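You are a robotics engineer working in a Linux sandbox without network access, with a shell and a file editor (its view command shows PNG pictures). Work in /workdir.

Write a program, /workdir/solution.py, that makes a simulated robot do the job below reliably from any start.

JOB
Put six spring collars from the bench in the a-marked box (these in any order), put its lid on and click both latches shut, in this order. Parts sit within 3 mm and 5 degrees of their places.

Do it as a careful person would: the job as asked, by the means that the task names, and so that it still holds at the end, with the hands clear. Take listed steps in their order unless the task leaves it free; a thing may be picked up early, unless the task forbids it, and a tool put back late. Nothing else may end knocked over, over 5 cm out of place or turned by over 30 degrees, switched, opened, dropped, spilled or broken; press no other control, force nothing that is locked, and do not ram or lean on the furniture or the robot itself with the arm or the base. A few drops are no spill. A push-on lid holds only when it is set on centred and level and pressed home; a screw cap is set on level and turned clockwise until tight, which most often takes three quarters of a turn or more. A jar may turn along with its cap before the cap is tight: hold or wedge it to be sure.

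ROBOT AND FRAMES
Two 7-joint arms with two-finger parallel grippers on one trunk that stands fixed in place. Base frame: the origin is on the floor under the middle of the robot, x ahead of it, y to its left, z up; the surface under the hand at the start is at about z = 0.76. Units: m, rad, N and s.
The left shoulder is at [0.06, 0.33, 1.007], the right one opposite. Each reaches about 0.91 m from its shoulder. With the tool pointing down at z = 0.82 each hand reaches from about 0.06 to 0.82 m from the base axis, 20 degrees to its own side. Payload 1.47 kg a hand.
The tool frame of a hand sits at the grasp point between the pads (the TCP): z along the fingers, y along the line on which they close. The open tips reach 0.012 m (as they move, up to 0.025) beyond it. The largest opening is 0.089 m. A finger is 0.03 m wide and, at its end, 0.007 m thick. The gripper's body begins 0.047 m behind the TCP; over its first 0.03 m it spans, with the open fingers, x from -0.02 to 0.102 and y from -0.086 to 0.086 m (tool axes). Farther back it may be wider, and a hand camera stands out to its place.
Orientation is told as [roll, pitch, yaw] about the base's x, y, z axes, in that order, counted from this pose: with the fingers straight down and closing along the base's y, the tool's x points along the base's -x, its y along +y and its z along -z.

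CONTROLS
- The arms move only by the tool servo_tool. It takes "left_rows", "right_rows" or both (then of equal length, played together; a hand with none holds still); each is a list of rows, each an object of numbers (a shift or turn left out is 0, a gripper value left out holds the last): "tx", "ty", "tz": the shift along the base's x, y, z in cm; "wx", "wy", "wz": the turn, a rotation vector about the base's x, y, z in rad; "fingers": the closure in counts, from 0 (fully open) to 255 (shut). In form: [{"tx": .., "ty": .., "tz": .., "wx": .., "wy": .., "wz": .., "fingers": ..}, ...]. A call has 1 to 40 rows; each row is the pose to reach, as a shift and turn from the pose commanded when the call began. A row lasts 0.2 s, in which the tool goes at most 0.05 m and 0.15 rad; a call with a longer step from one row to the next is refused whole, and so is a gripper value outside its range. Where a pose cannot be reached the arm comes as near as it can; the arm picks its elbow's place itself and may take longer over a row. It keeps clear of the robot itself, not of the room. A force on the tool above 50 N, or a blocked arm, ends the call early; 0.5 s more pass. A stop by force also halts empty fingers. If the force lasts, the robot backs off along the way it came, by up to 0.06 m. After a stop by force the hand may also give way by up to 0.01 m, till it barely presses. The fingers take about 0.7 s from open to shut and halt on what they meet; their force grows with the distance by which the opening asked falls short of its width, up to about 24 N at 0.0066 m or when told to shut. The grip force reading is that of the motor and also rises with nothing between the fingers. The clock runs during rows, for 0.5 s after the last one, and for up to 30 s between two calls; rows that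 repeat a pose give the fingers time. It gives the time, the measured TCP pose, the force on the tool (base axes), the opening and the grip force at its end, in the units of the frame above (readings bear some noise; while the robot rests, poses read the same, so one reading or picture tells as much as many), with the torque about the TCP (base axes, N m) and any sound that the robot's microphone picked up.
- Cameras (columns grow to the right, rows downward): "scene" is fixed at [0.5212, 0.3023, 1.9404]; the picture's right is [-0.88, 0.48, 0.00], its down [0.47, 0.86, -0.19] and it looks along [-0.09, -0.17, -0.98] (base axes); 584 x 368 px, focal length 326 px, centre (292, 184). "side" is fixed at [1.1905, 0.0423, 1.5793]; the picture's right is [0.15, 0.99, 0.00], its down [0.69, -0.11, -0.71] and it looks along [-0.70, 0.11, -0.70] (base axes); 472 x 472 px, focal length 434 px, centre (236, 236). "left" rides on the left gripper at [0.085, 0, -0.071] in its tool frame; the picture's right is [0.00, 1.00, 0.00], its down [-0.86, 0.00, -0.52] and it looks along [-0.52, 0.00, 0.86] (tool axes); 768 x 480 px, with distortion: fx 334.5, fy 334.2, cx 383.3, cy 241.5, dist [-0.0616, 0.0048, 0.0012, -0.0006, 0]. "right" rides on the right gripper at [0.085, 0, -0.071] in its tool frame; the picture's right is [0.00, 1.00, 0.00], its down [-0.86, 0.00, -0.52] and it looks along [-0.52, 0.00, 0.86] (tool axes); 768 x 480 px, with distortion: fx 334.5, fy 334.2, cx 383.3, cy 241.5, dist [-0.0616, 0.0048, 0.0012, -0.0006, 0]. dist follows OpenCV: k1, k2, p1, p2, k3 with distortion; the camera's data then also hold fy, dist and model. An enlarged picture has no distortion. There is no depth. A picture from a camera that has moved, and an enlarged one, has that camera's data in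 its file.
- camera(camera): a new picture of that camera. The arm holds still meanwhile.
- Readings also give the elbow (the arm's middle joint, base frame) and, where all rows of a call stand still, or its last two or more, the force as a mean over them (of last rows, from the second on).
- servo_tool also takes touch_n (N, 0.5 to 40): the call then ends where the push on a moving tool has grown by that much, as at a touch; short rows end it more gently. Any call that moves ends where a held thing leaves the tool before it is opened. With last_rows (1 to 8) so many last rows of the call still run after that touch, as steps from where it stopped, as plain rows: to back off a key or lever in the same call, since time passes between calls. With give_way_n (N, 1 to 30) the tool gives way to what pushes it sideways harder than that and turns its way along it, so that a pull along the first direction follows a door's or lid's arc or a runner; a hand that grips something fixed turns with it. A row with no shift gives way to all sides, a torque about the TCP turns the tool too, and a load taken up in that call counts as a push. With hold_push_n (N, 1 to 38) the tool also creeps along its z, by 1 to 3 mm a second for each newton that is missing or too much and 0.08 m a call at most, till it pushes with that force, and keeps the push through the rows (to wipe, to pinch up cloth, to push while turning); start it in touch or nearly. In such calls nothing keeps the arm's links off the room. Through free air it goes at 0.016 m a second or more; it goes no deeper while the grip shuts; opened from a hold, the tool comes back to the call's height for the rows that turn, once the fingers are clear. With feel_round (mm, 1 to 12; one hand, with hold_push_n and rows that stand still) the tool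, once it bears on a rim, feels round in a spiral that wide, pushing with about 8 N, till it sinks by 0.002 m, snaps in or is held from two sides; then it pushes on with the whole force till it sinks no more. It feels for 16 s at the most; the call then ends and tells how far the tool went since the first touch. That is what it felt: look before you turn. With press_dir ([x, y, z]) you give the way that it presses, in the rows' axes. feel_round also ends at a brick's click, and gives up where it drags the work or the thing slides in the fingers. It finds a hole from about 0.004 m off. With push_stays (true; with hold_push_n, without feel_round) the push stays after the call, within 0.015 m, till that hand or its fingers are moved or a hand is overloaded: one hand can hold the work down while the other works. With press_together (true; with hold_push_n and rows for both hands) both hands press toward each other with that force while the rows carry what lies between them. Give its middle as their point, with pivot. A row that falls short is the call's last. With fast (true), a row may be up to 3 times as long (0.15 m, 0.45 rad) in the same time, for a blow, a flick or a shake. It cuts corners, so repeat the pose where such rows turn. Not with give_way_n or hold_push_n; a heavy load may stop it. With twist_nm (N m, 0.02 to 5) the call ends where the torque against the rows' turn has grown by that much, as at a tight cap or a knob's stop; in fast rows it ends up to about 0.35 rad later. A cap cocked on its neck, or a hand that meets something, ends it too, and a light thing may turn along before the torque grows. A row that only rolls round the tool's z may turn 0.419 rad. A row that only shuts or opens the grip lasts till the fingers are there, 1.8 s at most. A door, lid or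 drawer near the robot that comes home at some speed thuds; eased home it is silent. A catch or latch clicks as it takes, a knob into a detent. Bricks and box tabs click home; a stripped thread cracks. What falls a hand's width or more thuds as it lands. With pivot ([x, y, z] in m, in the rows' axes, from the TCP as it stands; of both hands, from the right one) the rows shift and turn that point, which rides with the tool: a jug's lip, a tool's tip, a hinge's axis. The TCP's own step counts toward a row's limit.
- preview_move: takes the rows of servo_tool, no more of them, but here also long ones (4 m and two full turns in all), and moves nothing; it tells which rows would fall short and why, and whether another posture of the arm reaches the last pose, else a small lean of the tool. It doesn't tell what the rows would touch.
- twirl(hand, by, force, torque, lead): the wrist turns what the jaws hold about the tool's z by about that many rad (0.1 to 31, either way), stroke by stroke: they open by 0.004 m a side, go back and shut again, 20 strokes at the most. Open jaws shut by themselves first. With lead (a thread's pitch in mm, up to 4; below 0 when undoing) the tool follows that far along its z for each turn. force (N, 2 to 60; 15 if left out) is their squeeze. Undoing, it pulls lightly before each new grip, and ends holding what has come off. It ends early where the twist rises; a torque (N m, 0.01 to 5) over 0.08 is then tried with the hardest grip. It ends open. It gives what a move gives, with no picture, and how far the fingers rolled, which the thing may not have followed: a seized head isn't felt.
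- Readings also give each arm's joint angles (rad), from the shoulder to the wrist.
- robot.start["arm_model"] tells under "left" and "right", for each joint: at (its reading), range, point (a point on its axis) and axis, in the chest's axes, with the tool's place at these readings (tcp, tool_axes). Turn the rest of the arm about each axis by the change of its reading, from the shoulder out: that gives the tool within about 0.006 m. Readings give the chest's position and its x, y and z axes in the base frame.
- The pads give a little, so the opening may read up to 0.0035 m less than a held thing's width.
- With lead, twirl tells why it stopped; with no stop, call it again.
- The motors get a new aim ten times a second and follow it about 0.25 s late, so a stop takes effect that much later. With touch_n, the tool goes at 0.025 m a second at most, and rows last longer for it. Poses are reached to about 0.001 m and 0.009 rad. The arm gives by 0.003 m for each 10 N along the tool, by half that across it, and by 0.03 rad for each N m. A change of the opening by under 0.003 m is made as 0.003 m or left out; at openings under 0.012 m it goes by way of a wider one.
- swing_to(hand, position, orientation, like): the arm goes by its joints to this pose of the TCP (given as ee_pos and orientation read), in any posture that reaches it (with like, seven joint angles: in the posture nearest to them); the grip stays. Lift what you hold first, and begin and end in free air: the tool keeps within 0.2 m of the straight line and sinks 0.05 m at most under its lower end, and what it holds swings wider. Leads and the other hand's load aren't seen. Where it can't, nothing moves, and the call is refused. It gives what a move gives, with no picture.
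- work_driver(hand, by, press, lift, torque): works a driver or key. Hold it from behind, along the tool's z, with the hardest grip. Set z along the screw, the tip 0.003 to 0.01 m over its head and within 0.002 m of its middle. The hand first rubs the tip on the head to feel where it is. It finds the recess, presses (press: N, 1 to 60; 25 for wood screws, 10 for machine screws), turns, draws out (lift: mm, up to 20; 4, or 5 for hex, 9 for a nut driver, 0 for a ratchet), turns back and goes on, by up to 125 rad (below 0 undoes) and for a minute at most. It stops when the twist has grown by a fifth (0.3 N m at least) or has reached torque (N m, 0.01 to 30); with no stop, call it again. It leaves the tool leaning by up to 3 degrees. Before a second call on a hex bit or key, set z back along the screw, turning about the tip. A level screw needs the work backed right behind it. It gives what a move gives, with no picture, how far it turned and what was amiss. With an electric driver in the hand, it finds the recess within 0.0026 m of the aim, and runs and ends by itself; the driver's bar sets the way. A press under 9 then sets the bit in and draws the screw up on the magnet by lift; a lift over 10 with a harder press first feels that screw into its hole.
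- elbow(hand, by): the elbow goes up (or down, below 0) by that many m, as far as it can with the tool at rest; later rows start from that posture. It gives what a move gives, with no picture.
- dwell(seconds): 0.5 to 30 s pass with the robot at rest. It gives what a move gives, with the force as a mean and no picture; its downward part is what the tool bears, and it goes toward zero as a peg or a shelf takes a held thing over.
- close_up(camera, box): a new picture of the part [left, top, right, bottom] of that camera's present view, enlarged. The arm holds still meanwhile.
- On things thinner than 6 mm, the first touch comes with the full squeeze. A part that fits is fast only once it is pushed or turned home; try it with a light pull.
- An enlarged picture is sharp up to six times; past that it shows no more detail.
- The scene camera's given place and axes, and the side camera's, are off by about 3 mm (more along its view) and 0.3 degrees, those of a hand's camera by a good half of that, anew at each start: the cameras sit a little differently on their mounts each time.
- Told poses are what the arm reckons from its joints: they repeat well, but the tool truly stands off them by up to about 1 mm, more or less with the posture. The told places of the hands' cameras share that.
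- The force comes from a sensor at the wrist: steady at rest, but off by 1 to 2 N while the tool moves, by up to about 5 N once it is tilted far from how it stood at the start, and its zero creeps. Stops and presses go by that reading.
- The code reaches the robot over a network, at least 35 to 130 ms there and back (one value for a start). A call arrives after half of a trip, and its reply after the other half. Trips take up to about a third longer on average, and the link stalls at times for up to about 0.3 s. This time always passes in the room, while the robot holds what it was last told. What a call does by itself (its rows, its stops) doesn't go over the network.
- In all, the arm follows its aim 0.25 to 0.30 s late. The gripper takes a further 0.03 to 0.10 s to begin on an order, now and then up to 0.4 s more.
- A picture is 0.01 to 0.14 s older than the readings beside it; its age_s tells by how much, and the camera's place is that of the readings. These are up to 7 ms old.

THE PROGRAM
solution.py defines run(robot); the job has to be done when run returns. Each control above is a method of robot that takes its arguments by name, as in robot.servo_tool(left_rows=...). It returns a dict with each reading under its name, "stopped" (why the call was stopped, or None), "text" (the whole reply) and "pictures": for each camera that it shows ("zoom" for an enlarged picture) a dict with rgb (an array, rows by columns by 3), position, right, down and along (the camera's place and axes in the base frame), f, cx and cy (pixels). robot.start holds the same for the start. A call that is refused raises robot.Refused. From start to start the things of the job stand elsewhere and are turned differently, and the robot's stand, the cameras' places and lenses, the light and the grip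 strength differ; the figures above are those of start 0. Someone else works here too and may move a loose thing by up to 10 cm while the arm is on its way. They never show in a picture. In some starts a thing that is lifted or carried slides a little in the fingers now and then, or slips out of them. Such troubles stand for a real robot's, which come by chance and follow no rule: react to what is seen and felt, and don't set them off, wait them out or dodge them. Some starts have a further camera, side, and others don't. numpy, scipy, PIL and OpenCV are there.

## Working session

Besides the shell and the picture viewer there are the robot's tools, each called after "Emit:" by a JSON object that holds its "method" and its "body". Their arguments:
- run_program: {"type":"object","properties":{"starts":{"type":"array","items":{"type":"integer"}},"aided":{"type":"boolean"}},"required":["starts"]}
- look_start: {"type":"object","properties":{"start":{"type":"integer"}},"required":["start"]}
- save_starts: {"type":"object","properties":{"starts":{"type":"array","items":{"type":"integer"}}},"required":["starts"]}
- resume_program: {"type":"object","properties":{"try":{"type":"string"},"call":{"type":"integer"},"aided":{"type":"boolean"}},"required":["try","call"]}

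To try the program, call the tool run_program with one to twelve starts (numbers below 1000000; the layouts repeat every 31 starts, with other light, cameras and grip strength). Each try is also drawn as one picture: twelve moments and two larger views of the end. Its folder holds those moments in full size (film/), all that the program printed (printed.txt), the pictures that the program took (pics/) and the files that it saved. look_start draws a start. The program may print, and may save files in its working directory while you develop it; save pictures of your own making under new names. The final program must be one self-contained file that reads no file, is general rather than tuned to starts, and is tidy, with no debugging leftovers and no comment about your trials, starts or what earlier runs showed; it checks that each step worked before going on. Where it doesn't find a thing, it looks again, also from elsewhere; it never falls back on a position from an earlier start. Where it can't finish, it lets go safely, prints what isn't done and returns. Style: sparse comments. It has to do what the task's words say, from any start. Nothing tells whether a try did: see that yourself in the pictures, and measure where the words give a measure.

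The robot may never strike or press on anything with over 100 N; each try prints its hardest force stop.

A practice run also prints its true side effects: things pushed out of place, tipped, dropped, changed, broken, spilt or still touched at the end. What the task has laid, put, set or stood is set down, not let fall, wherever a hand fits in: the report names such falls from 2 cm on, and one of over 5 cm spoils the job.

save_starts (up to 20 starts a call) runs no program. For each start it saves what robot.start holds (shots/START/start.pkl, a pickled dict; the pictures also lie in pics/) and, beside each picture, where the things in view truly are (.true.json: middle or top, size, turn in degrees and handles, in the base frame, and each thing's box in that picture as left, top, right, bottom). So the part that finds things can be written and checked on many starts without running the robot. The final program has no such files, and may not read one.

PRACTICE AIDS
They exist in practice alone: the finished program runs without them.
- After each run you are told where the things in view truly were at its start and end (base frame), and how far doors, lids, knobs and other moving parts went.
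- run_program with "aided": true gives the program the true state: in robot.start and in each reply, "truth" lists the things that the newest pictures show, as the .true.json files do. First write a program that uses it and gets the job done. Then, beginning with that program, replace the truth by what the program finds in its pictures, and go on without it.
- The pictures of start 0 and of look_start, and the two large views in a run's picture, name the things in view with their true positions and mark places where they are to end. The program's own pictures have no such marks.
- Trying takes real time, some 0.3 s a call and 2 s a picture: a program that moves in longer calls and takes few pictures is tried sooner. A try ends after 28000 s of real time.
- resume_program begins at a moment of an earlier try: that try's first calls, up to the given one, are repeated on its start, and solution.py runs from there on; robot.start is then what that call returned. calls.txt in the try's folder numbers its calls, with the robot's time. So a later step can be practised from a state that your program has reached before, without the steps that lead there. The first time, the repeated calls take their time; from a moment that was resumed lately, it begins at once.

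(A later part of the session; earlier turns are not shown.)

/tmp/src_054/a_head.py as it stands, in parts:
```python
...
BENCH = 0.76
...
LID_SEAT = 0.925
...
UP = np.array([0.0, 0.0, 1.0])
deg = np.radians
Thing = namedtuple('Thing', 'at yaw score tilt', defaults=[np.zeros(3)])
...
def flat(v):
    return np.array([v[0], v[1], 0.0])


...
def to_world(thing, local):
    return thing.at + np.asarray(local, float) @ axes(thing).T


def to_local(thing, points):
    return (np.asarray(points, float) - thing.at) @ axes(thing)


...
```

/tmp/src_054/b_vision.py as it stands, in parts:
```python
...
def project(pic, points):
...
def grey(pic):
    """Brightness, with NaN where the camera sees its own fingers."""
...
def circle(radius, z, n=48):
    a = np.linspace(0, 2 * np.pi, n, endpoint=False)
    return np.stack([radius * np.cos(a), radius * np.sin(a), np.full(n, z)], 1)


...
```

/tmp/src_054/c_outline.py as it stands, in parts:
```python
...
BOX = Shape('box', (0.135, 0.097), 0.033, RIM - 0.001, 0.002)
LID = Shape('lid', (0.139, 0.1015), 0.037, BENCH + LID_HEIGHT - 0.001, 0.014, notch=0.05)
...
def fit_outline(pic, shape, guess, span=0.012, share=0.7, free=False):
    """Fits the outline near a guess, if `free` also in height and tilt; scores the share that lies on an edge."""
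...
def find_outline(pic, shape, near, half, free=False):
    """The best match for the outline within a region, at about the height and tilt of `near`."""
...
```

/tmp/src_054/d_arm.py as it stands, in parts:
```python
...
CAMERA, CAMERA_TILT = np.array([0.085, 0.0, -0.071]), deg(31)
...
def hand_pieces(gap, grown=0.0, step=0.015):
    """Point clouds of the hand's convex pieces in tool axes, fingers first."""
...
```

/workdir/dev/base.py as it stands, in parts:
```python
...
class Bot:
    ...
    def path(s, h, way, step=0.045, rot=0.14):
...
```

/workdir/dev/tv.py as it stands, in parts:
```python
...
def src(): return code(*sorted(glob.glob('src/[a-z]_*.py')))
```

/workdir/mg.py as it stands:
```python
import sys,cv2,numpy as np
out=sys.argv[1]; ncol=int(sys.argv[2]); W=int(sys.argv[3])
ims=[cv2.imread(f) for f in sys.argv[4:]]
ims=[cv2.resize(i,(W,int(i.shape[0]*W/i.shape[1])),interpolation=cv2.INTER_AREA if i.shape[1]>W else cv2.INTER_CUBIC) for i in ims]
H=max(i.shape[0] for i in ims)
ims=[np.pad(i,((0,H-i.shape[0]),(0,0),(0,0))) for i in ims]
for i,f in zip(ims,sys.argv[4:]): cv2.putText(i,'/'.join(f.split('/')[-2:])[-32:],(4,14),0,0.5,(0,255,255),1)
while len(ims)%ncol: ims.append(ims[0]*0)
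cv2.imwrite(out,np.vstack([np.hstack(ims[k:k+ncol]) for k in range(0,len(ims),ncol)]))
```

```bash
cd /workdir; cat src/c_outline.py; cat dev/tv.py; cat dev/wrap.py; ls runs/059_start155/pics runs/058_start155/pics | tr '\n' ' '
```

```text
# ---------------------------------------------------------------- box and lid

class Shape:
    """A rounded oblong outline; from outside, an edge shows `skirt` lower than its top."""

    def __init__(self, name, half, radius, top, skirt, notch=0.0):
        self.name, self.half, self.radius, self.top, self.skirt = name, np.array(half), radius, top, skirt
        a = np.linspace(0, 2 * np.pi, 144, endpoint=False)
        rough = np.stack([np.cos(a), np.sin(a), 0 * a], 1) * [*half, 0]
        rough /= abs(rough[:, :2] / half).max(1, keepdims=True)
        core = np.clip(rough, [*(radius - self.half), 0], [*(self.half - radius), 0])
        normals = (rough - core) / np.linalg.norm(rough - core, axis=1, keepdims=True)
        self.outline = core + radius * normals
        keep = abs(self.outline[:, 1]) >= notch
        self.points, self.normals = self.outline[keep], normals[keep]

    def outside(self, local):
        """Signed distance from the outline, seen from above."""
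        q = abs(local[..., :2]) - self.half + self.radius
        return np.linalg.norm(np.maximum(q, 0), axis=-1) + np.minimum(q.max(-1), 0) - self.radius


BOX = Shape('box', (0.135, 0.097), 0.033, RIM - 0.001, 0.002)
LID = Shape('lid', (0.139, 0.1015), 0.037, BENCH + LID_HEIGHT - 0.001, 0.014, notch=0.05)


def edge_offsets(pic, points, normals, up, span, step):
    """Where brightness falls along each normal, and by what share; NaN where it can't be seen."""
    offsets = step * np.arange(-round(span / step) - 2, round(span / step) + 3)
    lines = (points[:, None, None] + normals[:, None, None] * offsets[:, None, None]
             + np.cross(up, normals)[:, None, None] * np.linspace(-0.003, 0.003, 5)[:, None])
    profile = np.median(bilinear(grey(pic), project(pic, lines)), axis=2)
    seen = np.isfinite(profile).all(1)
    profile = ndimage.gaussian_filter1d(np.nan_to_num(profile), 0.7, axis=1)
    fall = profile[:, :-2] - profile[:, 2:]
    top = 1 + (fall * (1 - 0.5 * (offsets[1:-1] / span) ** 2))[:, 1:-1].argmax(1)
    rows = np.arange(len(top))
    before, peak, after = (fall[rows, top + k] for k in (-1, 0, 1))
    fine = np.clip(0.5 * (after - before) / np.maximum(2 * peak - before - after, 1e-3), -0.5, 0.5)
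    return np.where(seen, offsets[top + 1] + step * fine, np.nan), peak / (profile[rows, top + 1] + 10)


def robust_solve(matrix, values, scale):
    solution = np.zeros(matrix.shape[1])
    for width in (8, 4, 2, 1, 1, 1):
        weight = 1 / (1 + ((values - matrix @ solution) / (width * scale)) ** 2) ** 2
        normal = matrix.T @ (matrix * weight[:, None]) + 0.02 * np.eye(len(solution))
        solution = np.linalg.solve(normal, matrix.T @ (values * weight))
    return solution


def fit_outline(pic, shape, guess, span=0.012, share=0.7, free=False):
    """Fits the outline near a guess, if `free` also in height and tilt; scores the share that lies on an edge."""
    step = max(0.0005, 0.7 * np.linalg.norm(guess.at + UP * shape.top - pic['position']) / pic['f'])
    unknowns = np.array([1, 1, 1, 10, 10, 10, 0.05] if free else [1, 1, 0.3 * (step < 0.001), 0, 0, 10, 0.1])
    fit, grown = guess._replace(score=0.0), 0.0
    for reach in (span,) * (1 + 2 * free) + (span / 2, 0.003, 0.003):
        centre, R = fit.at + UP * shape.top, axes(fit)
        normals, up = shape.normals @ R.T, R[:, 2]
        arms = shape.points @ R.T + grown * normals
        facing = ((pic['position'] - centre - arms) * normals).sum(1) > 0
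        points = centre + arms - np.outer(shape.skirt * facing, up)
        offset, fall = edge_offsets(pic, points, normals, up, max(reach, 3 * step), step)
        seen = np.isfinite(offset)
        edge = seen & (fall > 0.05)
        if edge.sum() < 25:
            return guess._replace(score=0.0)
        rays = points - pic['position']
        apparent = normals - np.outer((rays * normals).sum(1) / (rays @ up), up)
        matrix = np.column_stack([apparent, np.cross(arms, apparent), np.ones(len(arms))])[edge]
        change = unknowns * robust_solve(matrix * unknowns, offset[edge], max(step, reach / 6))
        yaw, tilt = yaw_and_tilt(turn(change[3:6]) @ R)
        if not free:
            change[2] = np.clip(change[2], *(guess.at[2] - fit.at[2] + np.array([-0.006, 0.006])))
        fit = Thing(fit.at + change[:3], yaw, 0.0, tilt)
        grown = np.clip(grown + change[6], -step - 0.001, step + 0.001)
    agree = abs(offset[edge] - matrix[:, :6] @ change[:6]) < 0.0005 + step
    pinned = np.linalg.eigvalsh(matrix[agree, :2].T @ matrix[agree, :2])[0]
    return fit._replace(at=fit.at if free else flat(fit.at) + guess.at[2] * UP,
                        score=min(1.0, pinned / 8) * agree.sum() / max(seen.sum(), share * len(seen)))


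def find_outline(pic, shape, near, half, free=False):
    """The best match for the outline within a region, at about the height and tilt of `near`."""
    res, n = 0.004, 50
    view = TopView(pic, near.at, np.asarray(half) + 0.16, shape.top + near.at[2], res)
    if view.seen.mean() < 0.03:
        return near._replace(score=0.0)
    level = np.log(cv2.medianBlur(np.nan_to_num(view.image).astype(np.float32), 3) + 20)
    slopes = [np.nan_to_num(np.where(ndimage.binary_erosion(view.seen, iterations=2), g, 0))
              for g in np.gradient(level)[::-1]]
    gain = 1 / (np.hypot(*slopes) + 0.08)
    slopes = [cv2.GaussianBlur((g * gain).astype(np.float32), (0, 0), 1.2 + free) for g in slopes]
    centre, yaws, scores = near.at + shape.top * UP, deg(np.arange(0, 180, 4)), []
    for yaw in yaws:
        R = axes(near._replace(yaw=yaw))
        cells = view.cell(centre + shape.points @ R.T) - view.cell(centre)
        cols, rows = np.clip(np.round(cells), -n, n).astype(int).T + n
        scores.append(0)
        for slope, part in zip(slopes, (shape.normals @ R.T).T):
            kernel = np.zeros((2 * n + 1, 2 * n + 1), np.float32)
            np.add.at(kernel, (rows, cols), -part / len(part))
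            scores[-1] += cv2.filter2D(slope, -1, kernel, borderType=cv2.BORDER_CONSTANT)
    scores = np.array(scores)
    guesses = [near._replace(at=view.points[row, col] - shape.top * UP, yaw=yaws[scores[:, row, col].argmax()])
               for row, col in peaks(scores.max(0), 5, 6, 0.04)]
    fits = [fit_outline(pic, shape, guess, 0.012 * (1 + free), free=free) for guess in guesses]
    return best([near._replace(score=0.0), *fits])


def blueness(pic, shape, thing):
    """The tint just inside an outline: the lid is bluer than the box."""
    uv = project(pic, to_world(thing, shape.points - 0.005 * shape.normals) + shape.top * UP)
    uv = uv[np.isfinite(bilinear(grey(pic), uv))]
    red, blue = (bilinear(pic['rgb'][:, :, k] + 5.0, uv) for k in (0, 2))
    return np.median(np.log(blue / red)) if len(uv) else np.nan


def without_box(pic, box_tint):
    """The picture with all that is tinted like the box darkened, so that the lid stands out against the rim."""
    red, _, blue = cv2.GaussianBlur(pic['rgb'] + np.float32(5), (0, 0), 1).transpose(2, 0, 1)
    return {**pic, 'grey': grey(pic) * np.interp(np.log(blue / red) - box_tint, [0.04, 0.12], [0.3, 1])}


def blocked_ground(pics):
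    """Bench cells under the tall blue block: those whose whole column looks blue from everywhere."""
    cells = np.stack(np.meshgrid(np.arange(0.2, 1.05, 0.015), np.arange(-0.9, 0.9, 0.015), 0), -1).reshape(-1, 3)
    blue_votes, other_votes = np.zeros((2, len(cells)))
    for pic in pics:
        red, green, blue = cv2.GaussianBlur(pic['rgb'], (0, 0), 1.5).astype(np.float32).transpose(2, 0, 1)
        patches, _ = cv2.findContours(((blue > 1.6 * red + 15) & (blue > 1.25 * green + 10)).astype(np.uint8),
                                      cv2.RETR_EXTERNAL, cv2.CHAIN_APPROX_SIMPLE)
        mask = np.zeros(red.shape, np.float32)
        for patch in patches:
            if cv2.contourArea(patch) > 300:
                cv2.fillConvexPoly(mask, cv2.convexHull(patch), 1)
        mask[np.isnan(grey(pic)) | ((mask == 0) & (red > 95))] = np.nan
        for z in (0.78, 0.87, 0.96):
            seen = bilinear(mask, project(pic, cells + z * UP))
            blue_votes += seen > 0.5
            other_votes += seen < 0.5
    return cells[(blue_votes >= 2) & (other_votes <= 0.25 * blue_votes)]
import pickle, json, glob, sys, os, time
sys.path.insert(0,'dev')
def code(*parts):
    g={}
    exec(compile(''.join(open(f).read() for f in parts),'src','exec'),g); return g
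def truth(i):
    T={}
    for f in glob.glob(f'shots/{i}/pics/*.true.json'):
        for t in json.load(open(f))['things']:
            if 'centre' in t: T[(t['name'],tuple(t['centre']))]=t
    return list(T.values())
import numpy as np
def ring_of(t):
    a=np.radians(t['yaw']); c,s=np.cos(a),np.sin(a)
    return np.array([t['centre'][0]-0.0345*c+0.006*s, t['centre'][1]-0.0345*s-0.006*c,0]),a
def ring_of(t):
    a=np.radians(t['yaw']); c,s=np.cos(a),np.sin(a)
    return np.array([t['centre'][0]-0.033*c+0.008*s, t['centre'][1]-0.033*s-0.008*c,0]),a
ALL=['src/a_head.py','src/b_vision.py','src/c_outline.py','src/d_arm.py']
def masked(G,pic,state,cam):
    if cam not in('left','right'): return pic
    a=G['Arm'].__new__(G['Arm']); a.readings=state; a.side=cam
    return a.with_fingers(pic)
def start(G,i):
    s=pickle.load(open(f'shots/{i}/start.pkl','rb'))
    s['pictures']={k:masked(G,p,s,k) for k,p in s['pictures'].items()}
    return s
def shot(G,f):
    import cv2
    d=pickle.load(open(f,'rb')); pic=dict(d['pic']); pic['rgb']=cv2.imread(f[:-3]+'png')[:,:,::-1].copy()
    return masked(G,pic,d['state'],d['cam']),d
def src(): return code(*sorted(glob.glob('src/[a-z]_*.py')))


# ================= development log (not part of the final program)
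import pickle as _pickle, time as _time, traceback as _tb, sys as _sys
np.set_printoptions(precision=4, suppress=True, linewidth=200)
_run = run
class _Spy:
    def __init__(s, robot):
        s._r = robot; s.start = robot.start; s.Refused = robot.Refused; s.n = 0; s.state = {k: v for k, v in robot.start.items() if k != 'pictures'}
        s.seen = s._things(robot.start); s.log = open('log.txt', 'w'); s.cpu = _time.process_time()
        s.say('start', s.seen)
    def say(s, *a): print(*a, file=s.log, flush=True)
    def _things(s, rep):
        out = []
        for t in rep.get('truth') or []:
            if 'centre' not in t: continue
            n = t['name']
            if n == 'spring collar': out.append(('C', *t['centre'], t['yaw'], t['tilt']))
            elif n == 'A-marked box': out.append(('BOX', *t['centre'], t['yaw'], t['tilt']))
            elif n == 'A-marked box lid': out.append(('LID', *t['centre'], t['yaw'], t['tilt']))
            elif 'box' in n and 'latch' in n: out.append((n.split()[-2], t['now']))
        return out
    def __getattr__(s, name):
        def call(**kw):
            cpu = _time.process_time() - s.cpu
            who = '<'.join(f.name for f in _tb.extract_stack()[-2:0:-1] if f.filename == _tb.extract_stack()[-1].filename and f.name not in ('servo', 'follow', 'attempt', 'run', 'move', '<listcomp>', 'next_collar', 'pack_collars'))
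            s.n += 1
            try: rep = getattr(s._r, name)(**kw)
            except s.Refused as e:
                s.say(s.n, who, name, 'REFUSED', e); raise
            s.state.update({k: v for k, v in rep.items() if k != 'pictures'})
            h = 'left' if 'left_rows' in kw or 'left' in (kw.get('camera'), kw.get('hand')) else 'right'
            extra = [l for l in rep['text'].split('\n') if l and not l.startswith(('left_', 'right_', 'chest', 'time', 'stopped', 'left joints', 'right joints', 'stops so far'))]
            st = s.state
            if name == 'preview_move':
                if 'fall short' in rep['text']: s.say(s.n, who, 'PREVIEW', rep['text'][:260])
            elif name in ('camera', 'close_up'):
                pic = list(rep['pictures'].values())[0]
                _pickle.dump(dict(pic={k: v for k, v in pic.items() if k != 'rgb'}, cam=kw['camera'], state=dict(st), who=who), open(f'v{s.n:03d}.pkl', 'wb'))
                cv2.imwrite(f'v{s.n:03d}.png', pic['rgb'][:, :, ::-1])
                s.say(s.n, '%.1f' % st['time'], who, kw['camera'])
            else:
                s.say(s.n, '%.1f' % st['time'], who, h[0], len(kw.get(h + '_rows', [])), st[h + '_ee_pos'], 'F', st[h + '_contact_force'], 'gap', st[h + '_finger_gap'],
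                      'q', ' '.join('%.1f' % q for q in st[h + '_joint angles']), 'ez %.2f' % st[h + '_elbow'][2], ('TOUCH' if 'changed by as much as was asked' in rep['stopped'] else 'STOP ' + rep['stopped'][:300]) if rep.get('stopped') else '', extra or '', 'cpu %.1f' % cpu if cpu > 1 else '')
            if rep.get('truth') is not None:
                now = s._things(rep); new = [t for t in now if not any(t[0] == u[0] and np.allclose(t[1:4], u[1:4], atol=0.0015) and np.allclose(t[4:], u[4:], atol=1.5) for u in s.seen)]
                if new: s.say('      truth', *new)
                s.seen = (new + s.seen)[:40] if not any(t[0] != 'C' for t in new) else new + [u for u in s.seen if u[0] == 'C' or u[0] not in [t[0] for t in new]]
            s.cpu = _time.process_time()
            return rep
        return call
def run(robot):
    spy = _Spy(robot)
    class Tee:
        def write(s, x): spy.log.write(x if x == '\n' else ' ## ' + x); out.write(x)
        def flush(s): out.flush()
    out = _sys.stdout; _sys.stdout = Tee()
    try: _run(spy)
    finally: _sys.stdout = out
runs/058_start155/pics: 223_scene.json 223_scene.png 224_side.json 224_side.png 225_left.json 225_left.png 226_right.json 226_right.png 227_scene.json 227_scene.png 229_left.json 229_left.png 230_scene.json 230_scene.png 232_left.json 232_left.png 233_scene.json 233_scene.png 235_left.json 235_left.png 236_scene.json 236_scene.png 238_left.json 238_left.png 239_scene.json 239_scene.png 241_left.json 241_left.png 242_scene.json 242_scene.png 244_left.json 244_left.png 245_scene.json 245_scene.png 247_left.json 247_left.png 248_scene.json 248_scene.png 250_left.json 250_left.png 251_scene.json 251_scene.png 253_left.json 253_left.png 254_scene.json 254_scene.png 256_left.json 256_left.png 257_scene.json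 257_scene.png 259_left.json 259_left.png 260_scene.json 260_scene.png 262_left.json 262_left.png 263_scene.json 263_scene.png  runs/059_start155/pics: 224_left.json 224_left.png 225_scene.json 225_scene.png 227_left.json 227_left.png 228_scene.json 228_scene.png 
```

```bash
cd /workdir; cat runs/059_start155/pics/227_left.json | head -c 700; echo; cat > dev/t_perch.py <<'EOF'
import sys; sys.path.insert(0,'dev')
import tv, json, cv2, numpy as np
G=tv.src(); globals().update({k:v for k,v in G.items() if not k.startswith('__')})
np.set_printoptions(precision=4,suppress=True)
def load(f,gap):
    d=json.load(open(f+'.json')); d=d.get('camera',d) if isinstance(d.get('camera'),dict) else d
    pic=dict(d); pic['rgb']=cv2.imread(f+'.png')[:,:,::-1].copy()
    for k in('position','right','down','along'): pic[k]=np.array(pic[k])
    if f.endswith(('left','right')):
        Rc=np.column_stack([pic['right'],pic['down'],pic['along']]); c,s=np.cos(CAMERA_TILT),np.sin(CAMERA_TILT)
        R=Rc@np.column_stack([[0,1,0],[-c,0,-s],[-s,0,c]]).T; p=pic['position']-R@CAMERA
        pic['fingers']=[p+x@R.T for x in hand_pieces(gap,0.002)[:10]]
    return pic
if __name__=='__main__':
  seated=Thing(np.array([0.5015,0.2645,LID_SEAT-BENCH]),deg(-149.3),1)
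  for f,gap in [('054_start155/pics/217_left',0),('056_start155/pics/224_left',0),('057_start155/pics/227_left',0),('059_start155/pics/224_left',0),('059_start155/pics/227_left',0),('058_start155/pics/262_left',0),('058_start155/pics/244_left',0),
     ('054_start155/pics/209_left',.033),('054_start155/pics/213_left',.033),('054_start155/pics/226_left',0),('054_start155/pics/231_left',0),('054_start155/pics/240_left',.044),('054_start155/pics/244_left',.044)]:
    pic=load('runs/'+f,gap)
    print(f,end=' ')
    for free in (False,True):
        fit=fit_outline(pic,LID,seated,share=0.3,free=free)
        print('| %.2f'%fit.score,(to_local(seated,fit.at)*1000).round(1),np.degrees(fit.tilt[:2]).round(1),end=' ')
    print()
EOF
python dev/t_perch.py
```

```text
{"position": [0.3455, 0.1314, 1.0418], "right": [0.8703, -0.4926, -0.0016], "down": [-0.4308, -0.7596, -0.4872], "along": [0.2387, 0.4247, -0.8733], "f": 334.5, "cx": 383.3, "cy": 241.5, "fy": 334.2, "dist": [-0.0616, 0.0048, 0.0012, -0.0006, 0], "model": "radial", "age_s": 0.049}
054_start155/pics/217_left | 0.59 [0.6 2.1 0. ] [0. 0.] | 0.92 [-9.7  1.9  1.3] [-0.4  0.7] 
056_start155/pics/224_left | 0.46 [-3.7  2.4  0. ] [0. 0.] | 0.51 [-2.  -1.5 12.9] [ 1.4 -1.1] 
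057_start155/pics/227_left | 0.09 [-6.1  0.8  0. ] [0. 0.] | 0.67 [-3.5  0.9  8.3] [-1.8  1.9] 
059_start155/pics/224_left | 0.92 [-2.2  0.7  0. ] [0. 0.] | 0.74 [-8.4 -0.3 -2.3] [-5.7  2.3] 
059_start155/pics/227_left | 0.83 [-9.1  1.7  0. ] [0. 0.] | 0.82 [-9.   1.1  2.3] [-0.3 -0.2] 
058_start155/pics/262_left | 0.62 [-3.7  1.5  0. ] [0. 0.] | 0.83 [-10.9   0.8   1.6] [-1.1  0.2] 
058_start155/pics/244_left | 0.93 [-3.1  0.6  0. ] [0. 0.] | 0.00 [0. 0. 0.] [0. 0.] 
054_start155/pics/209_left | 1.00 [-2.1 -1.   0. ] [0. 0.] | 1.00 [-1.7 -1.1 -0.1] [ 0.1 -0.2] 
054_start155/pics/213_left | 1.00 [4.9 0.1 0. ] [0. 0.] | 1.00 [4.7 0.2 0.1] [-0.   0.1] 
054_start155/pics/226_left | 0.84 [ 2.  -1.7  0. ] [0. 0.] | 0.99 [-2.1 -1.3  4.7] [-1.   1.6] 
054_start155/pics/231_left | 0.79 [ 9.2 -1.   0. ] [0. 0.] | 1.00 [ 4.5 -0.5  4.6] [-1.1  1.9] 
054_start155/pics/240_left | 0.74 [ 9.  -0.7  0. ] [0. 0.] | 0.94 [ 4.3 -0.1  4.8] [-1.1  2. ] 
054_start155/pics/244_left | 0.79 [ 1.3 -1.6  0. ] [0. 0.] | 1.00 [-2.5 -1.   4.7] [-1.   1.6] 
```

```bash
cd /workdir/runs/054_start176/pics; python /workdir/mg.py /tmp/m1.png 4 480 133_right.png 140_scene.png 147_left.png 152_left.png 155_left.png 158_left.png 163_left.png 166_left.png 169_left.png 172_left.png 176_left.png 179_left.png; ls | grep png | tail -60 | tr '\n' ' '; cat /workdir/src/g_collars.py
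```

```text
699_left.png 702_left.png 705_left.png 708_left.png 709_scene.png 710_side.png 713_left.png 716_left.png 719_left.png 722_left.png 725_left.png 728_left.png 731_left.png 735_left.png 739_left.png 742_left.png 746_left.png 749_left.png 750_scene.png 751_side.png 754_left.png 757_left.png 760_left.png 763_left.png 766_left.png 769_left.png 772_left.png 775_left.png 778_left.png 782_left.png 785_left.png 788_left.png 791_left.png 795_left.png 796_scene.png 797_side.png 800_left.png 804_left.png 807_left.png 810_left.png 813_left.png 814_scene.png 815_side.png 818_left.png 822_left.png 825_left.png 829_left.png 849_left.png 853_left.png 857_left.png 860_left.png 869_left.png 873_left.png 876_left.png 887_left.png 891_left.png 895_left.png 904_left.png 908_left.png 911_left.png 
    # -------- collars

    def others(self, collar):
        return [other for other in self.room.collars if other is not collar]

    def fits_at(self, arm, collar, grasp, others):
        """Whether the hand can come down on the collar, there, with this grasp."""
        if any(hand is arm and apart(old, collar) < 0.01 and np.allclose(way, grasp, atol=0.05)
               for hand, old, way in self.failed):
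            return False
        pose = coil_pose(collar, grasp)
        above = shifted(pose, HOVER * UP)
        if not (arm.reaches(pose) and arm.reaches(above, 0.003)):
            return False
        body = hand_body(COIL_GAP)
        points = pose.p + body @ pose.R.T
        return (self.room.clearance(arm, [pose, above], body, BENCH - 0.01) > 0.008
                and self.room.collar_distance(points, others) > 0.005
                and cKDTree(to_world(collar, HANDLES.reshape(-1, 3))).query(points)[0].min() > 0.006)

    def seat(self, end):
        """Where a stack stands: coils at opposite ends and sides, so that the handles nest."""
        box = self.room.box
        frame = Thing(box.at, box.yaw + np.pi * end, 1)
        return Thing(to_world(frame, [-0.076, -0.02, 0]), frame.yaw + deg(2), 1)

    def has_way(self, arm, collar, grasp, goal):
        pose = coil_pose(collar, grasp)
        body = hand_body(0.01, in_tool(pose, to_world(collar, COLLAR_BODY)))
        return next(self.room.routes(arm, shifted(pose, HOVER * UP), goal, body), None) is not None

    def packing_plan(self, arm, collar, others):
        ends = [end for end in (0, 1) if self.stacks[end] < COUNT / 2 and self.stacks[end] <= self.stacks[1 - end] + 1]
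        for end, twist in itertools.product(sorted(ends, key=self.stacks.__getitem__), deg([0, 11, -11])):
            grasp = Grasp(twist, PACK_LEAN, -1)
            inside = coil_pose(self.seat(end), grasp)
            over = at_height(inside, OVER_BOX)
            if (arm.reaches(over, 0.008) and arm.reaches(inside) and self.fits_at(arm, collar, grasp, others)
                    and self.has_way(arm, collar, grasp, over)):
                return grasp, end
        return None

    def staging_spots(self, others):
        """Free places within the patch where the collars lay, from which a hand can pack."""
        low, high = np.min(self.places, axis=0), np.max(self.places, axis=0)
        grid = [np.array([x, y, 0]) for x in np.arange(low[0], high[0], 0.03)
                for y in np.arange(low[1], high[1] + 0.03, 0.03)]
        for at in sorted(grid, key=lambda at: np.linalg.norm(at - self.left.shoulder)):
            for yaw in deg([0, -45, 45, -90]):
                spot = Thing(at, yaw, 1)
                wires = to_world(spot, COLLAR_BODY)
                if (self.room.collar_distance(wires, others) > 0.028 and self.room.distance(wires).min() > 0.05
                        and any(arm.reaches(coil_pose(spot, Grasp(0, PACK_LEAN, -1)), 0.03)
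                                and self.packing_plan(arm, spot, others) for arm in (self.left, self.right))):
                    yield spot

    def relay_plan(self, arm, collar, others, spots):
        outward = bearing(collar.at - arm.shoulder)
        for lean, swing, side in itertools.product(deg([0, 15, 25, 33, 40, 46, 52]),
                                                   deg([0, 15, -15, 30, -30, 60, -60, 90, -90]), (-1, 1)):
            grasp = Grasp(outward + swing - collar.yaw, lean, side)
            if self.fits_at(arm, collar, grasp, others):
                for spot in spots:
                    if (self.fits_at(arm, spot, grasp, others)
                            and self.has_way(arm, collar, grasp, shifted(coil_pose(spot, grasp), HOVER * UP))):
                        return grasp, spot
        return None

    def choose(self):
        """The next thing to do with a collar: pack it, or bring it to where it can be packed."""
        arms = sorted((self.left, self.right), key=lambda arm: arm is not self.working)
        collars = sorted(self.room.collars, key=lambda collar: np.linalg.norm(collar.at - self.left.shoulder))
        for arm, last_resort in [(arm, False) for arm in arms] + [(arm, True) for arm in arms]:
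            for collar in collars:
                plan = self.packing_plan(arm, collar, self.others(collar))
                if plan:
                    return self.pack, arm, collar, *plan
            if arm is self.right or last_resort:
                spots = list(itertools.islice(self.staging_spots(collars), 60 if last_resort else 8))
                for collar in collars:
                    if not self.packing_plan(self.left, collar, self.others(collar)):
                        plan = self.relay_plan(arm, collar, self.others(collar), spots)
                        if plan:
                            return self.relay, arm, collar, *plan
        self.must_search, self.failed = True, []
        raise Hitch('no collar is within reach')

    def peek_pose(self, arm, collar, grasp):
        """Near the grasp, but with the whole collar in view ahead of the fingers."""
        hover = shifted(coil_pose(collar, grasp), HOVER * UP)
        if grasp.lean == PACK_LEAN:
            return hover
        eye, slant = hover.p + hover.R @ CAMERA + 0.02 * UP, grasp.lean - CAMERA_TILT + deg(12)
        sighted = flat(eye) + unit(collar.yaw + grasp.twist) * np.tan(slant) * (eye[2] - RING_TOP)
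        peek = arm.pulled_in(shifted(hover, to_world(collar, [0.03, 0, 0.02]) - sighted))
        return peek if self.room.clearance(arm, [peek], hand_body(COIL_GAP)) > 0.015 else hover

    def pick_collar(self, arm, collar, grasp):
        """Takes the collar up; gives how it hangs in the hand, or None if it has to be planned for anew."""
        self.use(arm)
        self.go(arm, self.peek_pose(arm, collar, grasp), COIL_GAP)
        self.room.collars = self.others(collar)
        seen = self.notice_collars(arm.picture(), collar.at, (0.15, 0.15), 0.0008)
        near = min(seen, key=lambda other: apart(other, collar), default=None)
        if near is None or apart(near, collar) > 0.03:
            self.must_search = True
            raise Hitch('a collar is no longer where it was')
        if apart(near, collar) > 0.008 or abs(wrap(near.yaw - collar.yaw)) > deg(6):
            return None
        pose = coil_pose(near, grasp)
        arm.follow(between(arm.pose, arm.pulled_in(shifted(pose, 0.04 * UP), 0.002)) + [shifted(pose, 0.028 * UP)] * 2)
        if arm.touch(pose, 4, 0.004) and arm.pose.p[2] > pose.p[2] + 0.004:
            raise Hitch('the fingers came down on something')
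        arm.grip(0)
        if not 0.006 < arm.gap < 0.018:
            arm.grip(COIL_GAP)
            raise Hitch('the fingers did not close on the coil')
        self.room.collars = self.others(near)
        pose = arm.pose
        arm.load = Load('collar', in_tool(pose, to_world(near, COLLAR_BODY)), 0.002, pose)
        arm.move(shifted(pose, HOVER * UP), 0.016)
        return self.held_collar(arm, near, pose)

    def held_collar(self, arm, collar, pose):
        """The collar's place and turn relative to the hand's heading."""
        pic, lift = arm.picture(), (arm.pose.p[2] - pose.p[2]) * UP
        pic.update(position=pic['position'] - lift, fingers=[piece - lift for piece in pic['fingers']])
        for seen in find_collars(pic, collar.at, (0.12, 0.12), 0.0008, least=0.4):
            if apart(seen, collar) < 0.012 and abs(wrap(seen.yaw - collar.yaw)) < deg(20):
                collar = seen
        hand = Thing(flat(arm.pose.p), heading_and_lean(arm.pose.R)[0], 1)
        return Thing(to_local(hand, collar.at), wrap(collar.yaw - hand.yaw), 1)

    def placing_pose(self, arm, held, grasp, spot):
        heading = spot.yaw - held.yaw
        return Pose(spot.at - turn(UP * heading) @ held.at + arm.load.home.p[2] * UP, attitude(heading, grasp.lean))

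    def release_collar(self, arm):
        arm.load = None
        arm.grip(arm.gap + 0.012)
        arm.move(shifted(arm.pose, 0.03 * UP), 0.01)
        self.rise(arm)

    def relay(self, arm, collar, grasp, spot):
        held = self.pick_collar(arm, collar, grasp)
        if held is not None:
            pose = self.placing_pose(arm, held, grasp, spot)
            self.go(arm, shifted(pose, HOVER * UP))
            near = shifted(pose, 0.008 * UP)
            arm.set_down(between(arm.pose, near) + between(near, shifted(pose, -0.004 * UP), 0.002), pose.p[2])
            self.release_collar(arm)
            self.room.collars.append(spot)

    def come_over_box(self, arm, held, grasp, end):
        """Brings the collar over its stack, making sure that the box is still there."""
        before = None
        for _ in range(3):
            box, pose = self.room.box, self.placing_pose(arm, held, grasp, self.seat(end))
            self.go(arm, at_height(pose, OVER_BOX))
            fit = fit_outline(arm.picture(), BOX, box, share=0.3)
            if (fit.score > 0.5 and coincide(fit, box, 0.007)) or (before and coincide(before, box, 0.005)):
                return pose
            before = box
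            self.measure_box(arm)
        raise Hitch('the box is not where it should be')

    def pack(self, arm, collar, grasp, end):
        held = self.pick_collar(arm, collar, grasp)
        if held is None:
            return
        pose = self.come_over_box(arm, held, grasp, end)
        top = self.stack_tops[end]
        near, lowest = shifted(pose, (top + 0.012) * UP), shifted(pose, -0.003 * UP)
        arm.move(at_height(pose, OVER_BOX - 0.005))
        arm.set_down(between(arm.pose, near) + between(near, lowest, 0.002), pose.p[2] + top)
        level = arm.pose.p[2] - pose.p[2]
        if level > top + 0.03:
            self.stack_tops[end] = min(level, 0.08)
            raise Hitch('something is in the way in the box')
        self.release_collar(arm)
        self.stacks[end] += 1
        self.stack_tops[end] = level + 0.023

    def next_collar(self):
        if self.must_search or not self.room.collars:
            self.search_collars()
            if not self.wanted():
                return
            if not self.room.collars:
                raise Hitch('no more collars were found')
        if len(self.places) < len(self.room.collars):
            self.places = [collar.at for collar in self.room.collars]
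        action, arm, collar, grasp, goal = self.choose()
        try:
            action(arm, collar, grasp, goal)
        except Hitch as hitch:
            self.lost_over_box += isinstance(hitch, Slipped) and BOX.outside(to_local(self.room.box, arm.pose.p)) < 0.05
            self.failed.append((arm, collar, grasp))
            self.must_search = True
            raise

    def recount(self):
        """Looks whether a collar that counts as packed is on the bench after all."""
        self.room.collars = []
        for pic in self.fixed_pictures():
            self.notice_collars(pic, *WORK_AREA)
        suspects, self.room.collars = self.room.collars, []
        for suspect in suspects:
            arm = min((self.left, self.right), key=lambda arm: np.linalg.norm(suspect.at - arm.shoulder))
            with suppress(Hitch):
                self.use(arm)
                self.notice_collars(self.look_down(arm, suspect.at, 1.05), suspect.at, (0.12, 0.12))
        for _ in self.room.collars:
            if self.fallen_in:
                self.fallen_in, self.lost_over_box = self.fallen_in - 1, self.lost_over_box - 1
            else:
                self.stacks[np.argmax(self.stacks)] -= 1

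    def pack_collars(self):
        for _ in range(10 * COUNT):
            if self.wanted() == 0:
                self.attempt(self.recount, 3)
            if self.wanted() == 0:
                return
            self.attempt(self.next_collar, 8)
        raise Unfinished
```

View /tmp/m1.png

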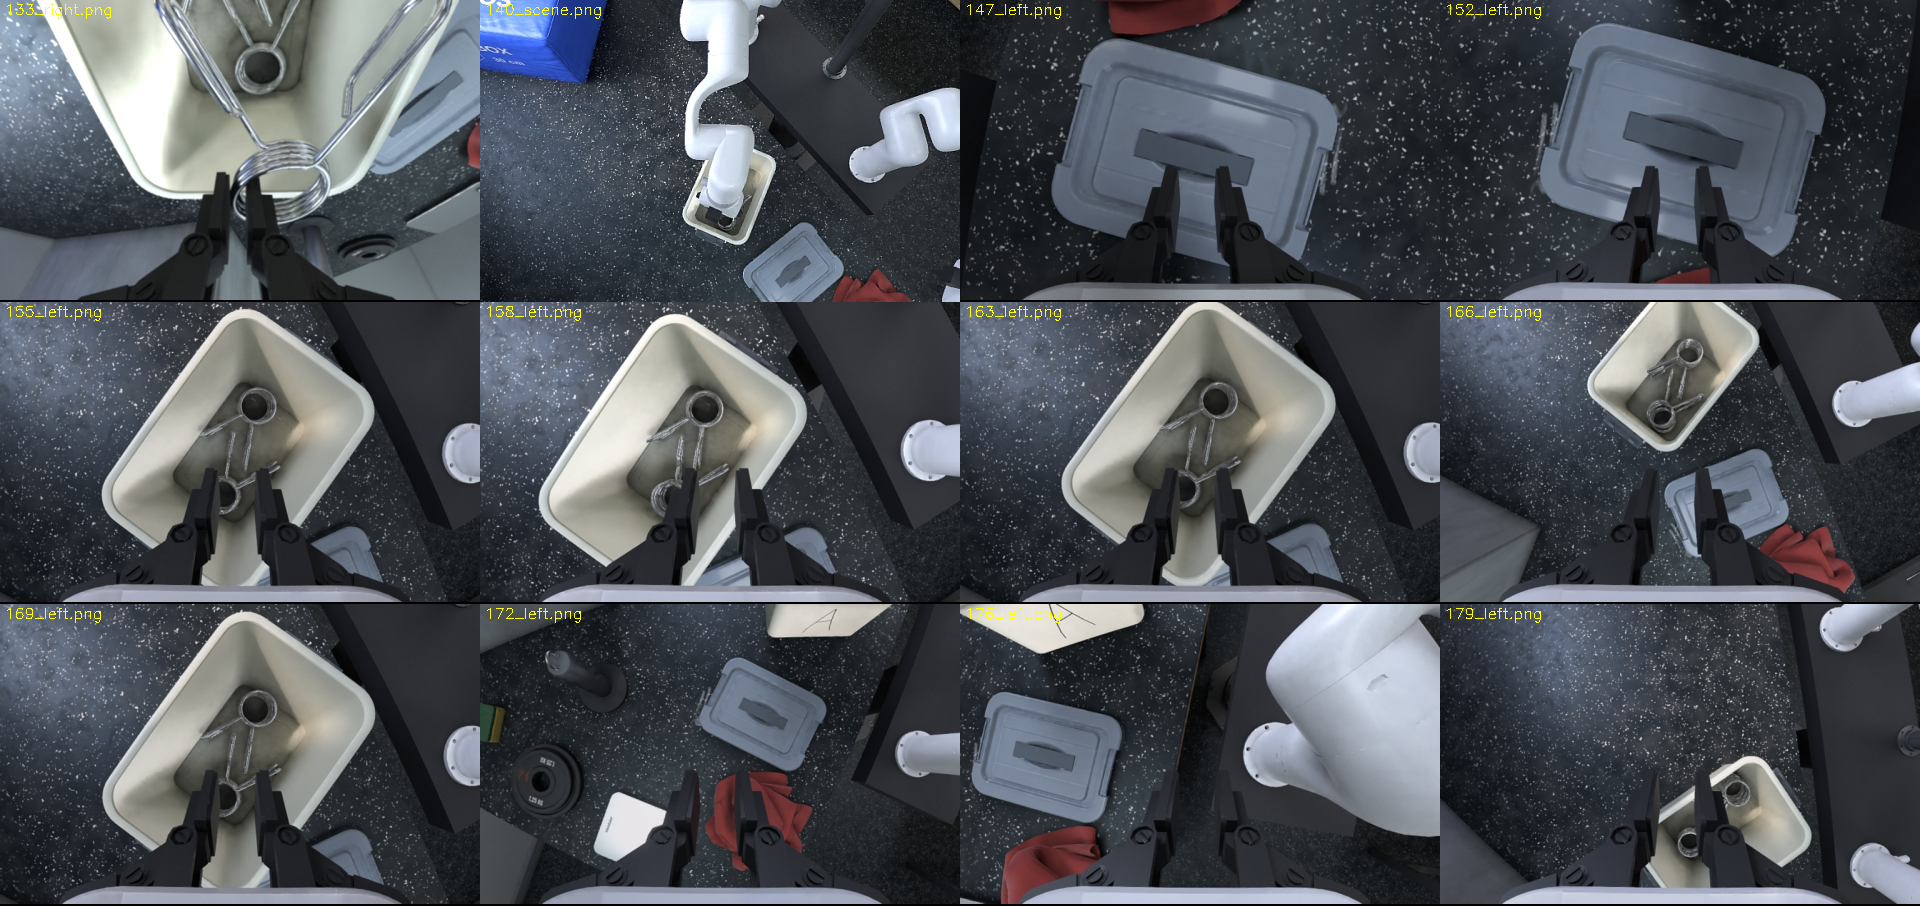

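```bash
cd /workdir; cat > dev/t_176.py <<'EOF'
import sys; sys.path.insert(0,'dev')
from t_perch import *
guess=None
for n,gap in [('008',.088),('155',.023),('158',.023),('163',.023),('169',.023),('183',.023),('186',.023),('822',.023),('825',.023),('829',.023)]:
    pic=load(f'runs/054_start176/pics/{n}_left',gap)
    fit=find_outline(pic,BOX,Thing(flat(pic['position']),0,0),(0.12,0.12))
    guess=guess or fit
    f2=fit_outline(pic,BOX,guess)
    f3=fit_outline(pic,BOX,fit,free=True)
    print(n,pic['position'],'%.2f'%fit.score,fit.at,'%.1f'%np.degrees(fit.yaw),'| %.2f'%f2.score,f2.at,'| free %.2f'%f3.score,f3.at,np.degrees(f3.tilt).round(1), pic['down'])
EOF
python dev/t_176.py
```

```text
008 [0.4972 0.1164 1.1455] 0.96 [0.4925 0.1073 0.    ] 27.1 | 0.95 [0.4925 0.1073 0.    ] | free 1.00 [ 0.4927  0.1073 -0.0074] [ 0.   0.2 -0. ] [0.9453 0.3263 0.0008]
155 [0.4927 0.1059 1.1453] 0.53 [0.4452 0.126  0.    ] 117.1 | 0.00 [0.4942 0.1063 0.    ] | free 0.57 [0.4472 0.1274 0.0016] [ 0.2  1.2 -0. ] [0.4541 0.8909 0.0044]
158 [0.4448 0.1256 1.145 ] 0.54 [0.444  0.1277 0.    ] 117.1 | 0.03 [0.4945 0.1062 0.    ] | free 0.53 [0.4296 0.1359 0.0021] [ -3.1 -14.2   0. ] [0.4744 0.8803 0.0042]
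163 [0.4968 0.1159 1.1452] 0.53 [0.4802 0.0556 0.    ] 117.0 | 0.01 [0.4941 0.1065 0.    ] | free 0.57 [0.4798 0.052  0.0003] [ 3.2 -2.1  0. ] [0.4396 0.8982 0.0014]
169 [0.4925 0.1066 1.1453] 0.55 [0.4805 0.0552 0.    ] 117.0 | 0.00 [0.4942 0.1063 0.    ] | free 0.61 [ 0.4733  0.0587 -0.0129] [-2.3  0.8  0. ] [ 0.4545  0.8907 -0.0002]
183 [0.4921 0.2078 1.2694] 0.61 [0.5103 0.1581 0.    ] 117.1 | 0.44 [0.4948 0.1056 0.    ] | free 0.59 [0.506  0.1698 0.0022] [-9.6  1.3  0. ] [0.0187 0.9998 0.0009]
186 [0.4934 0.4929 1.1175] 0.25 [0.5356 0.2493 0.    ] 27.3 | 1.00 [0.4962 0.1066 0.    ] | free 0.24 [ 0.5299  0.2526 -0.0015] [ 5.5 -1.9  0. ] [-0.3504  0.7196 -0.5995]
822 [0.4946 0.1113 1.1447] 0.58 [0.479  0.0556 0.    ] 116.9 | 0.01 [0.4942 0.1064 0.    ] | free 0.58 [ 0.4786  0.0523 -0.002 ] [ 2.8 -1.7  0. ] [0.4461 0.8949 0.0053]
825 [0.485  0.1008 1.1456] 0.55 [0.4446 0.1253 0.    ] 117.1 | 0.00 [0.4942 0.1063 0.    ] | free 0.60 [0.4452 0.1283 0.0023] [-0.2 -0.6  0. ] [ 0.4738  0.8806 -0.0013]
829 [0.4845 0.1012 1.1455] 0.64 [0.4948 0.1118 0.    ] 27.0 | 0.62 [0.4948 0.1118 0.    ] | free 0.98 [ 0.4946  0.1118 -0.0076] [ 0.  -0.1  0. ] [-0.4761 -0.8794 -0.0017]
```

```bash
cd /workdir; cat > dev/t_176.py <<'EOF'
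import sys; sys.path.insert(0,'dev')
from t_perch import *
guess=Thing(np.array([0.4925,0.1073,0]),deg(27.1),1)
ims=[]
for n,gap in [('155',.023),('163',.023),('829',.023)]:
    pic=load(f'runs/054_start176/pics/{n}_left',gap)
    for free in (False,True):
        for span in (0.012,0.02):
            f=fit_outline(pic,BOX,guess,span=span,free=free)
            print(n,free,span,'%.2f'%f.score,f.at,np.degrees(f.yaw).round(1),np.degrees(f.tilt).round(1))
    im=pic['rgb'].copy(); im[np.isnan(grey(pic))]//=2
    for uv in project(pic,to_world(guess,BOX.points)+BOX.top*UP): cv2.circle(im,tuple(np.round(uv).astype(int)),1,(255,0,0),-1)
    ims.append(im[:,:,::-1])
cv2.imwrite('/tmp/m2.png',np.hstack(ims[:2]))
EOF
python dev/t_176.py; cat src/b_vision.py | head -70
```

```text
155 False 0.012 0.00 [0.4942 0.1063 0.    ] 27.0 [0. 0. 0.]
155 False 0.02 0.00 [0.4942 0.1063 0.    ] 27.0 [0. 0. 0.]
155 True 0.012 1.00 [ 0.495   0.1063 -0.0074] 26.9 [ 0.1  0.4 -0. ]
155 True 0.02 1.00 [ 0.495   0.1063 -0.0073] 26.9 [ 0.1  0.5 -0. ]
163 False 0.012 0.01 [0.4941 0.1065 0.    ] 27.0 [0. 0. 0.]
163 False 0.02 0.01 [0.4941 0.1065 0.    ] 27.0 [0. 0. 0.]
163 True 0.012 1.00 [ 0.4947  0.1065 -0.0076] 26.9 [ 0.   0.3 -0. ]
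163 True 0.02 1.00 [ 0.4947  0.1065 -0.0076] 26.9 [ 0.   0.3 -0. ]
829 False 0.012 0.62 [0.4948 0.1118 0.    ] 27.0 [0. 0. 0.]
829 False 0.02 0.60 [0.4948 0.1118 0.    ] 27.0 [0. 0. 0.]
829 True 0.012 0.98 [ 0.4946  0.1118 -0.0076] 27.0 [ 0.  -0.1  0. ]
829 True 0.02 0.98 [ 0.4946  0.1118 -0.0076] 27.0 [ 0.  -0.1  0. ]
# ---------------------------------------------------------------- pictures

def project(pic, points):
    d = np.asarray(points, float) - pic['position']
    depth = d @ pic['along']
    x, y = (d @ pic[k] / np.maximum(depth, 1e-3) for k in ('right', 'down'))
    r2 = x * x + y * y
    if pic.get('dist') is not None:
        k1, k2, p1, p2, k3 = pic['dist']
        gain = 1 + r2 * (k1 + r2 * (k2 + r2 * k3))
        x, y = (x * gain + 2 * p1 * x * y + p2 * (r2 + 2 * x * x),
                y * gain + 2 * p2 * x * y + p1 * (r2 + 2 * y * y))
    uv = np.stack([pic['f'] * x + pic['cx'], pic.get('fy', pic['f']) * y + pic['cy']], -1) - 0.5
    return np.where(((depth > 1e-3) & (r2 < 4))[..., None], uv, -1e4)


def bilinear(image, uv):
    uv = np.asarray(uv)
    values = ndimage.map_coordinates(image, [uv[..., 1].ravel(), uv[..., 0].ravel()], order=1, cval=np.nan)
    return values.reshape(uv.shape[:-1])


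def grey(pic):
    """Brightness, with NaN where the camera sees its own fingers."""
    if 'grey' not in pic:
        image = pic['rgb'].astype(np.float32).mean(2)
        hidden = np.zeros(image.shape, np.uint8)
        for part in pic.get('fingers', ()):
            uv = project(pic, part)
            uv = uv[uv[:, 0] > -1e4]
            if len(uv) > 2:
                cv2.fillConvexPoly(hidden, cv2.convexHull(np.round(uv).astype(np.int32)), 1)
        image[hidden > 0] = np.nan
        pic['grey'] = image
    return pic['grey']


class TopView:
    """A picture resampled on a level plane: columns run along x, rows along y."""

    def __init__(self, pic, centre, half, z, res):
        self.pic, self.z, self.res = pic, z, res
        self.corner = np.asarray(centre[:2], float) - half
        xs, ys = (self.corner[k] + res * np.arange(int(2 * half[k] / res)) for k in (0, 1))
        self.points = np.stack(np.broadcast_arrays(xs[None, :], ys[:, None], z), -1)
        self.uv = project(pic, self.points).astype(np.float32)
        shrink = res * pic['f'] / np.linalg.norm(np.append(centre[:2], z) - pic['position'])
        source = cv2.GaussianBlur(grey(pic), (0, 0), 0.4 * shrink) if shrink > 1.5 else grey(pic)
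        self.image = self.resample(source)
        self.seen = np.isfinite(self.image)

    def resample(self, image):
        return cv2.remap(image, self.uv, None, cv2.INTER_LINEAR, borderValue=np.nan)

    def cell(self, points):
        eye = self.pic['position']
        scale = (eye[2] - self.z) / (eye[2] - points[..., 2:])
        return (eye[:2] + (points[..., :2] - eye[:2]) * scale - self.corner) / self.res


def peaks(score, size, most, least):
    rows, cols = np.nonzero((score == ndimage.maximum_filter(score, size)) & (score > least))
    order = np.argsort(-score[rows, cols])[:most]
    return list(zip(rows[order], cols[order]))


# ---------------------------------------------------------------- collars

def circle(radius, z, n=48):
    a = np.linspace(0, 2 * np.pi, n, endpoint=False)
```

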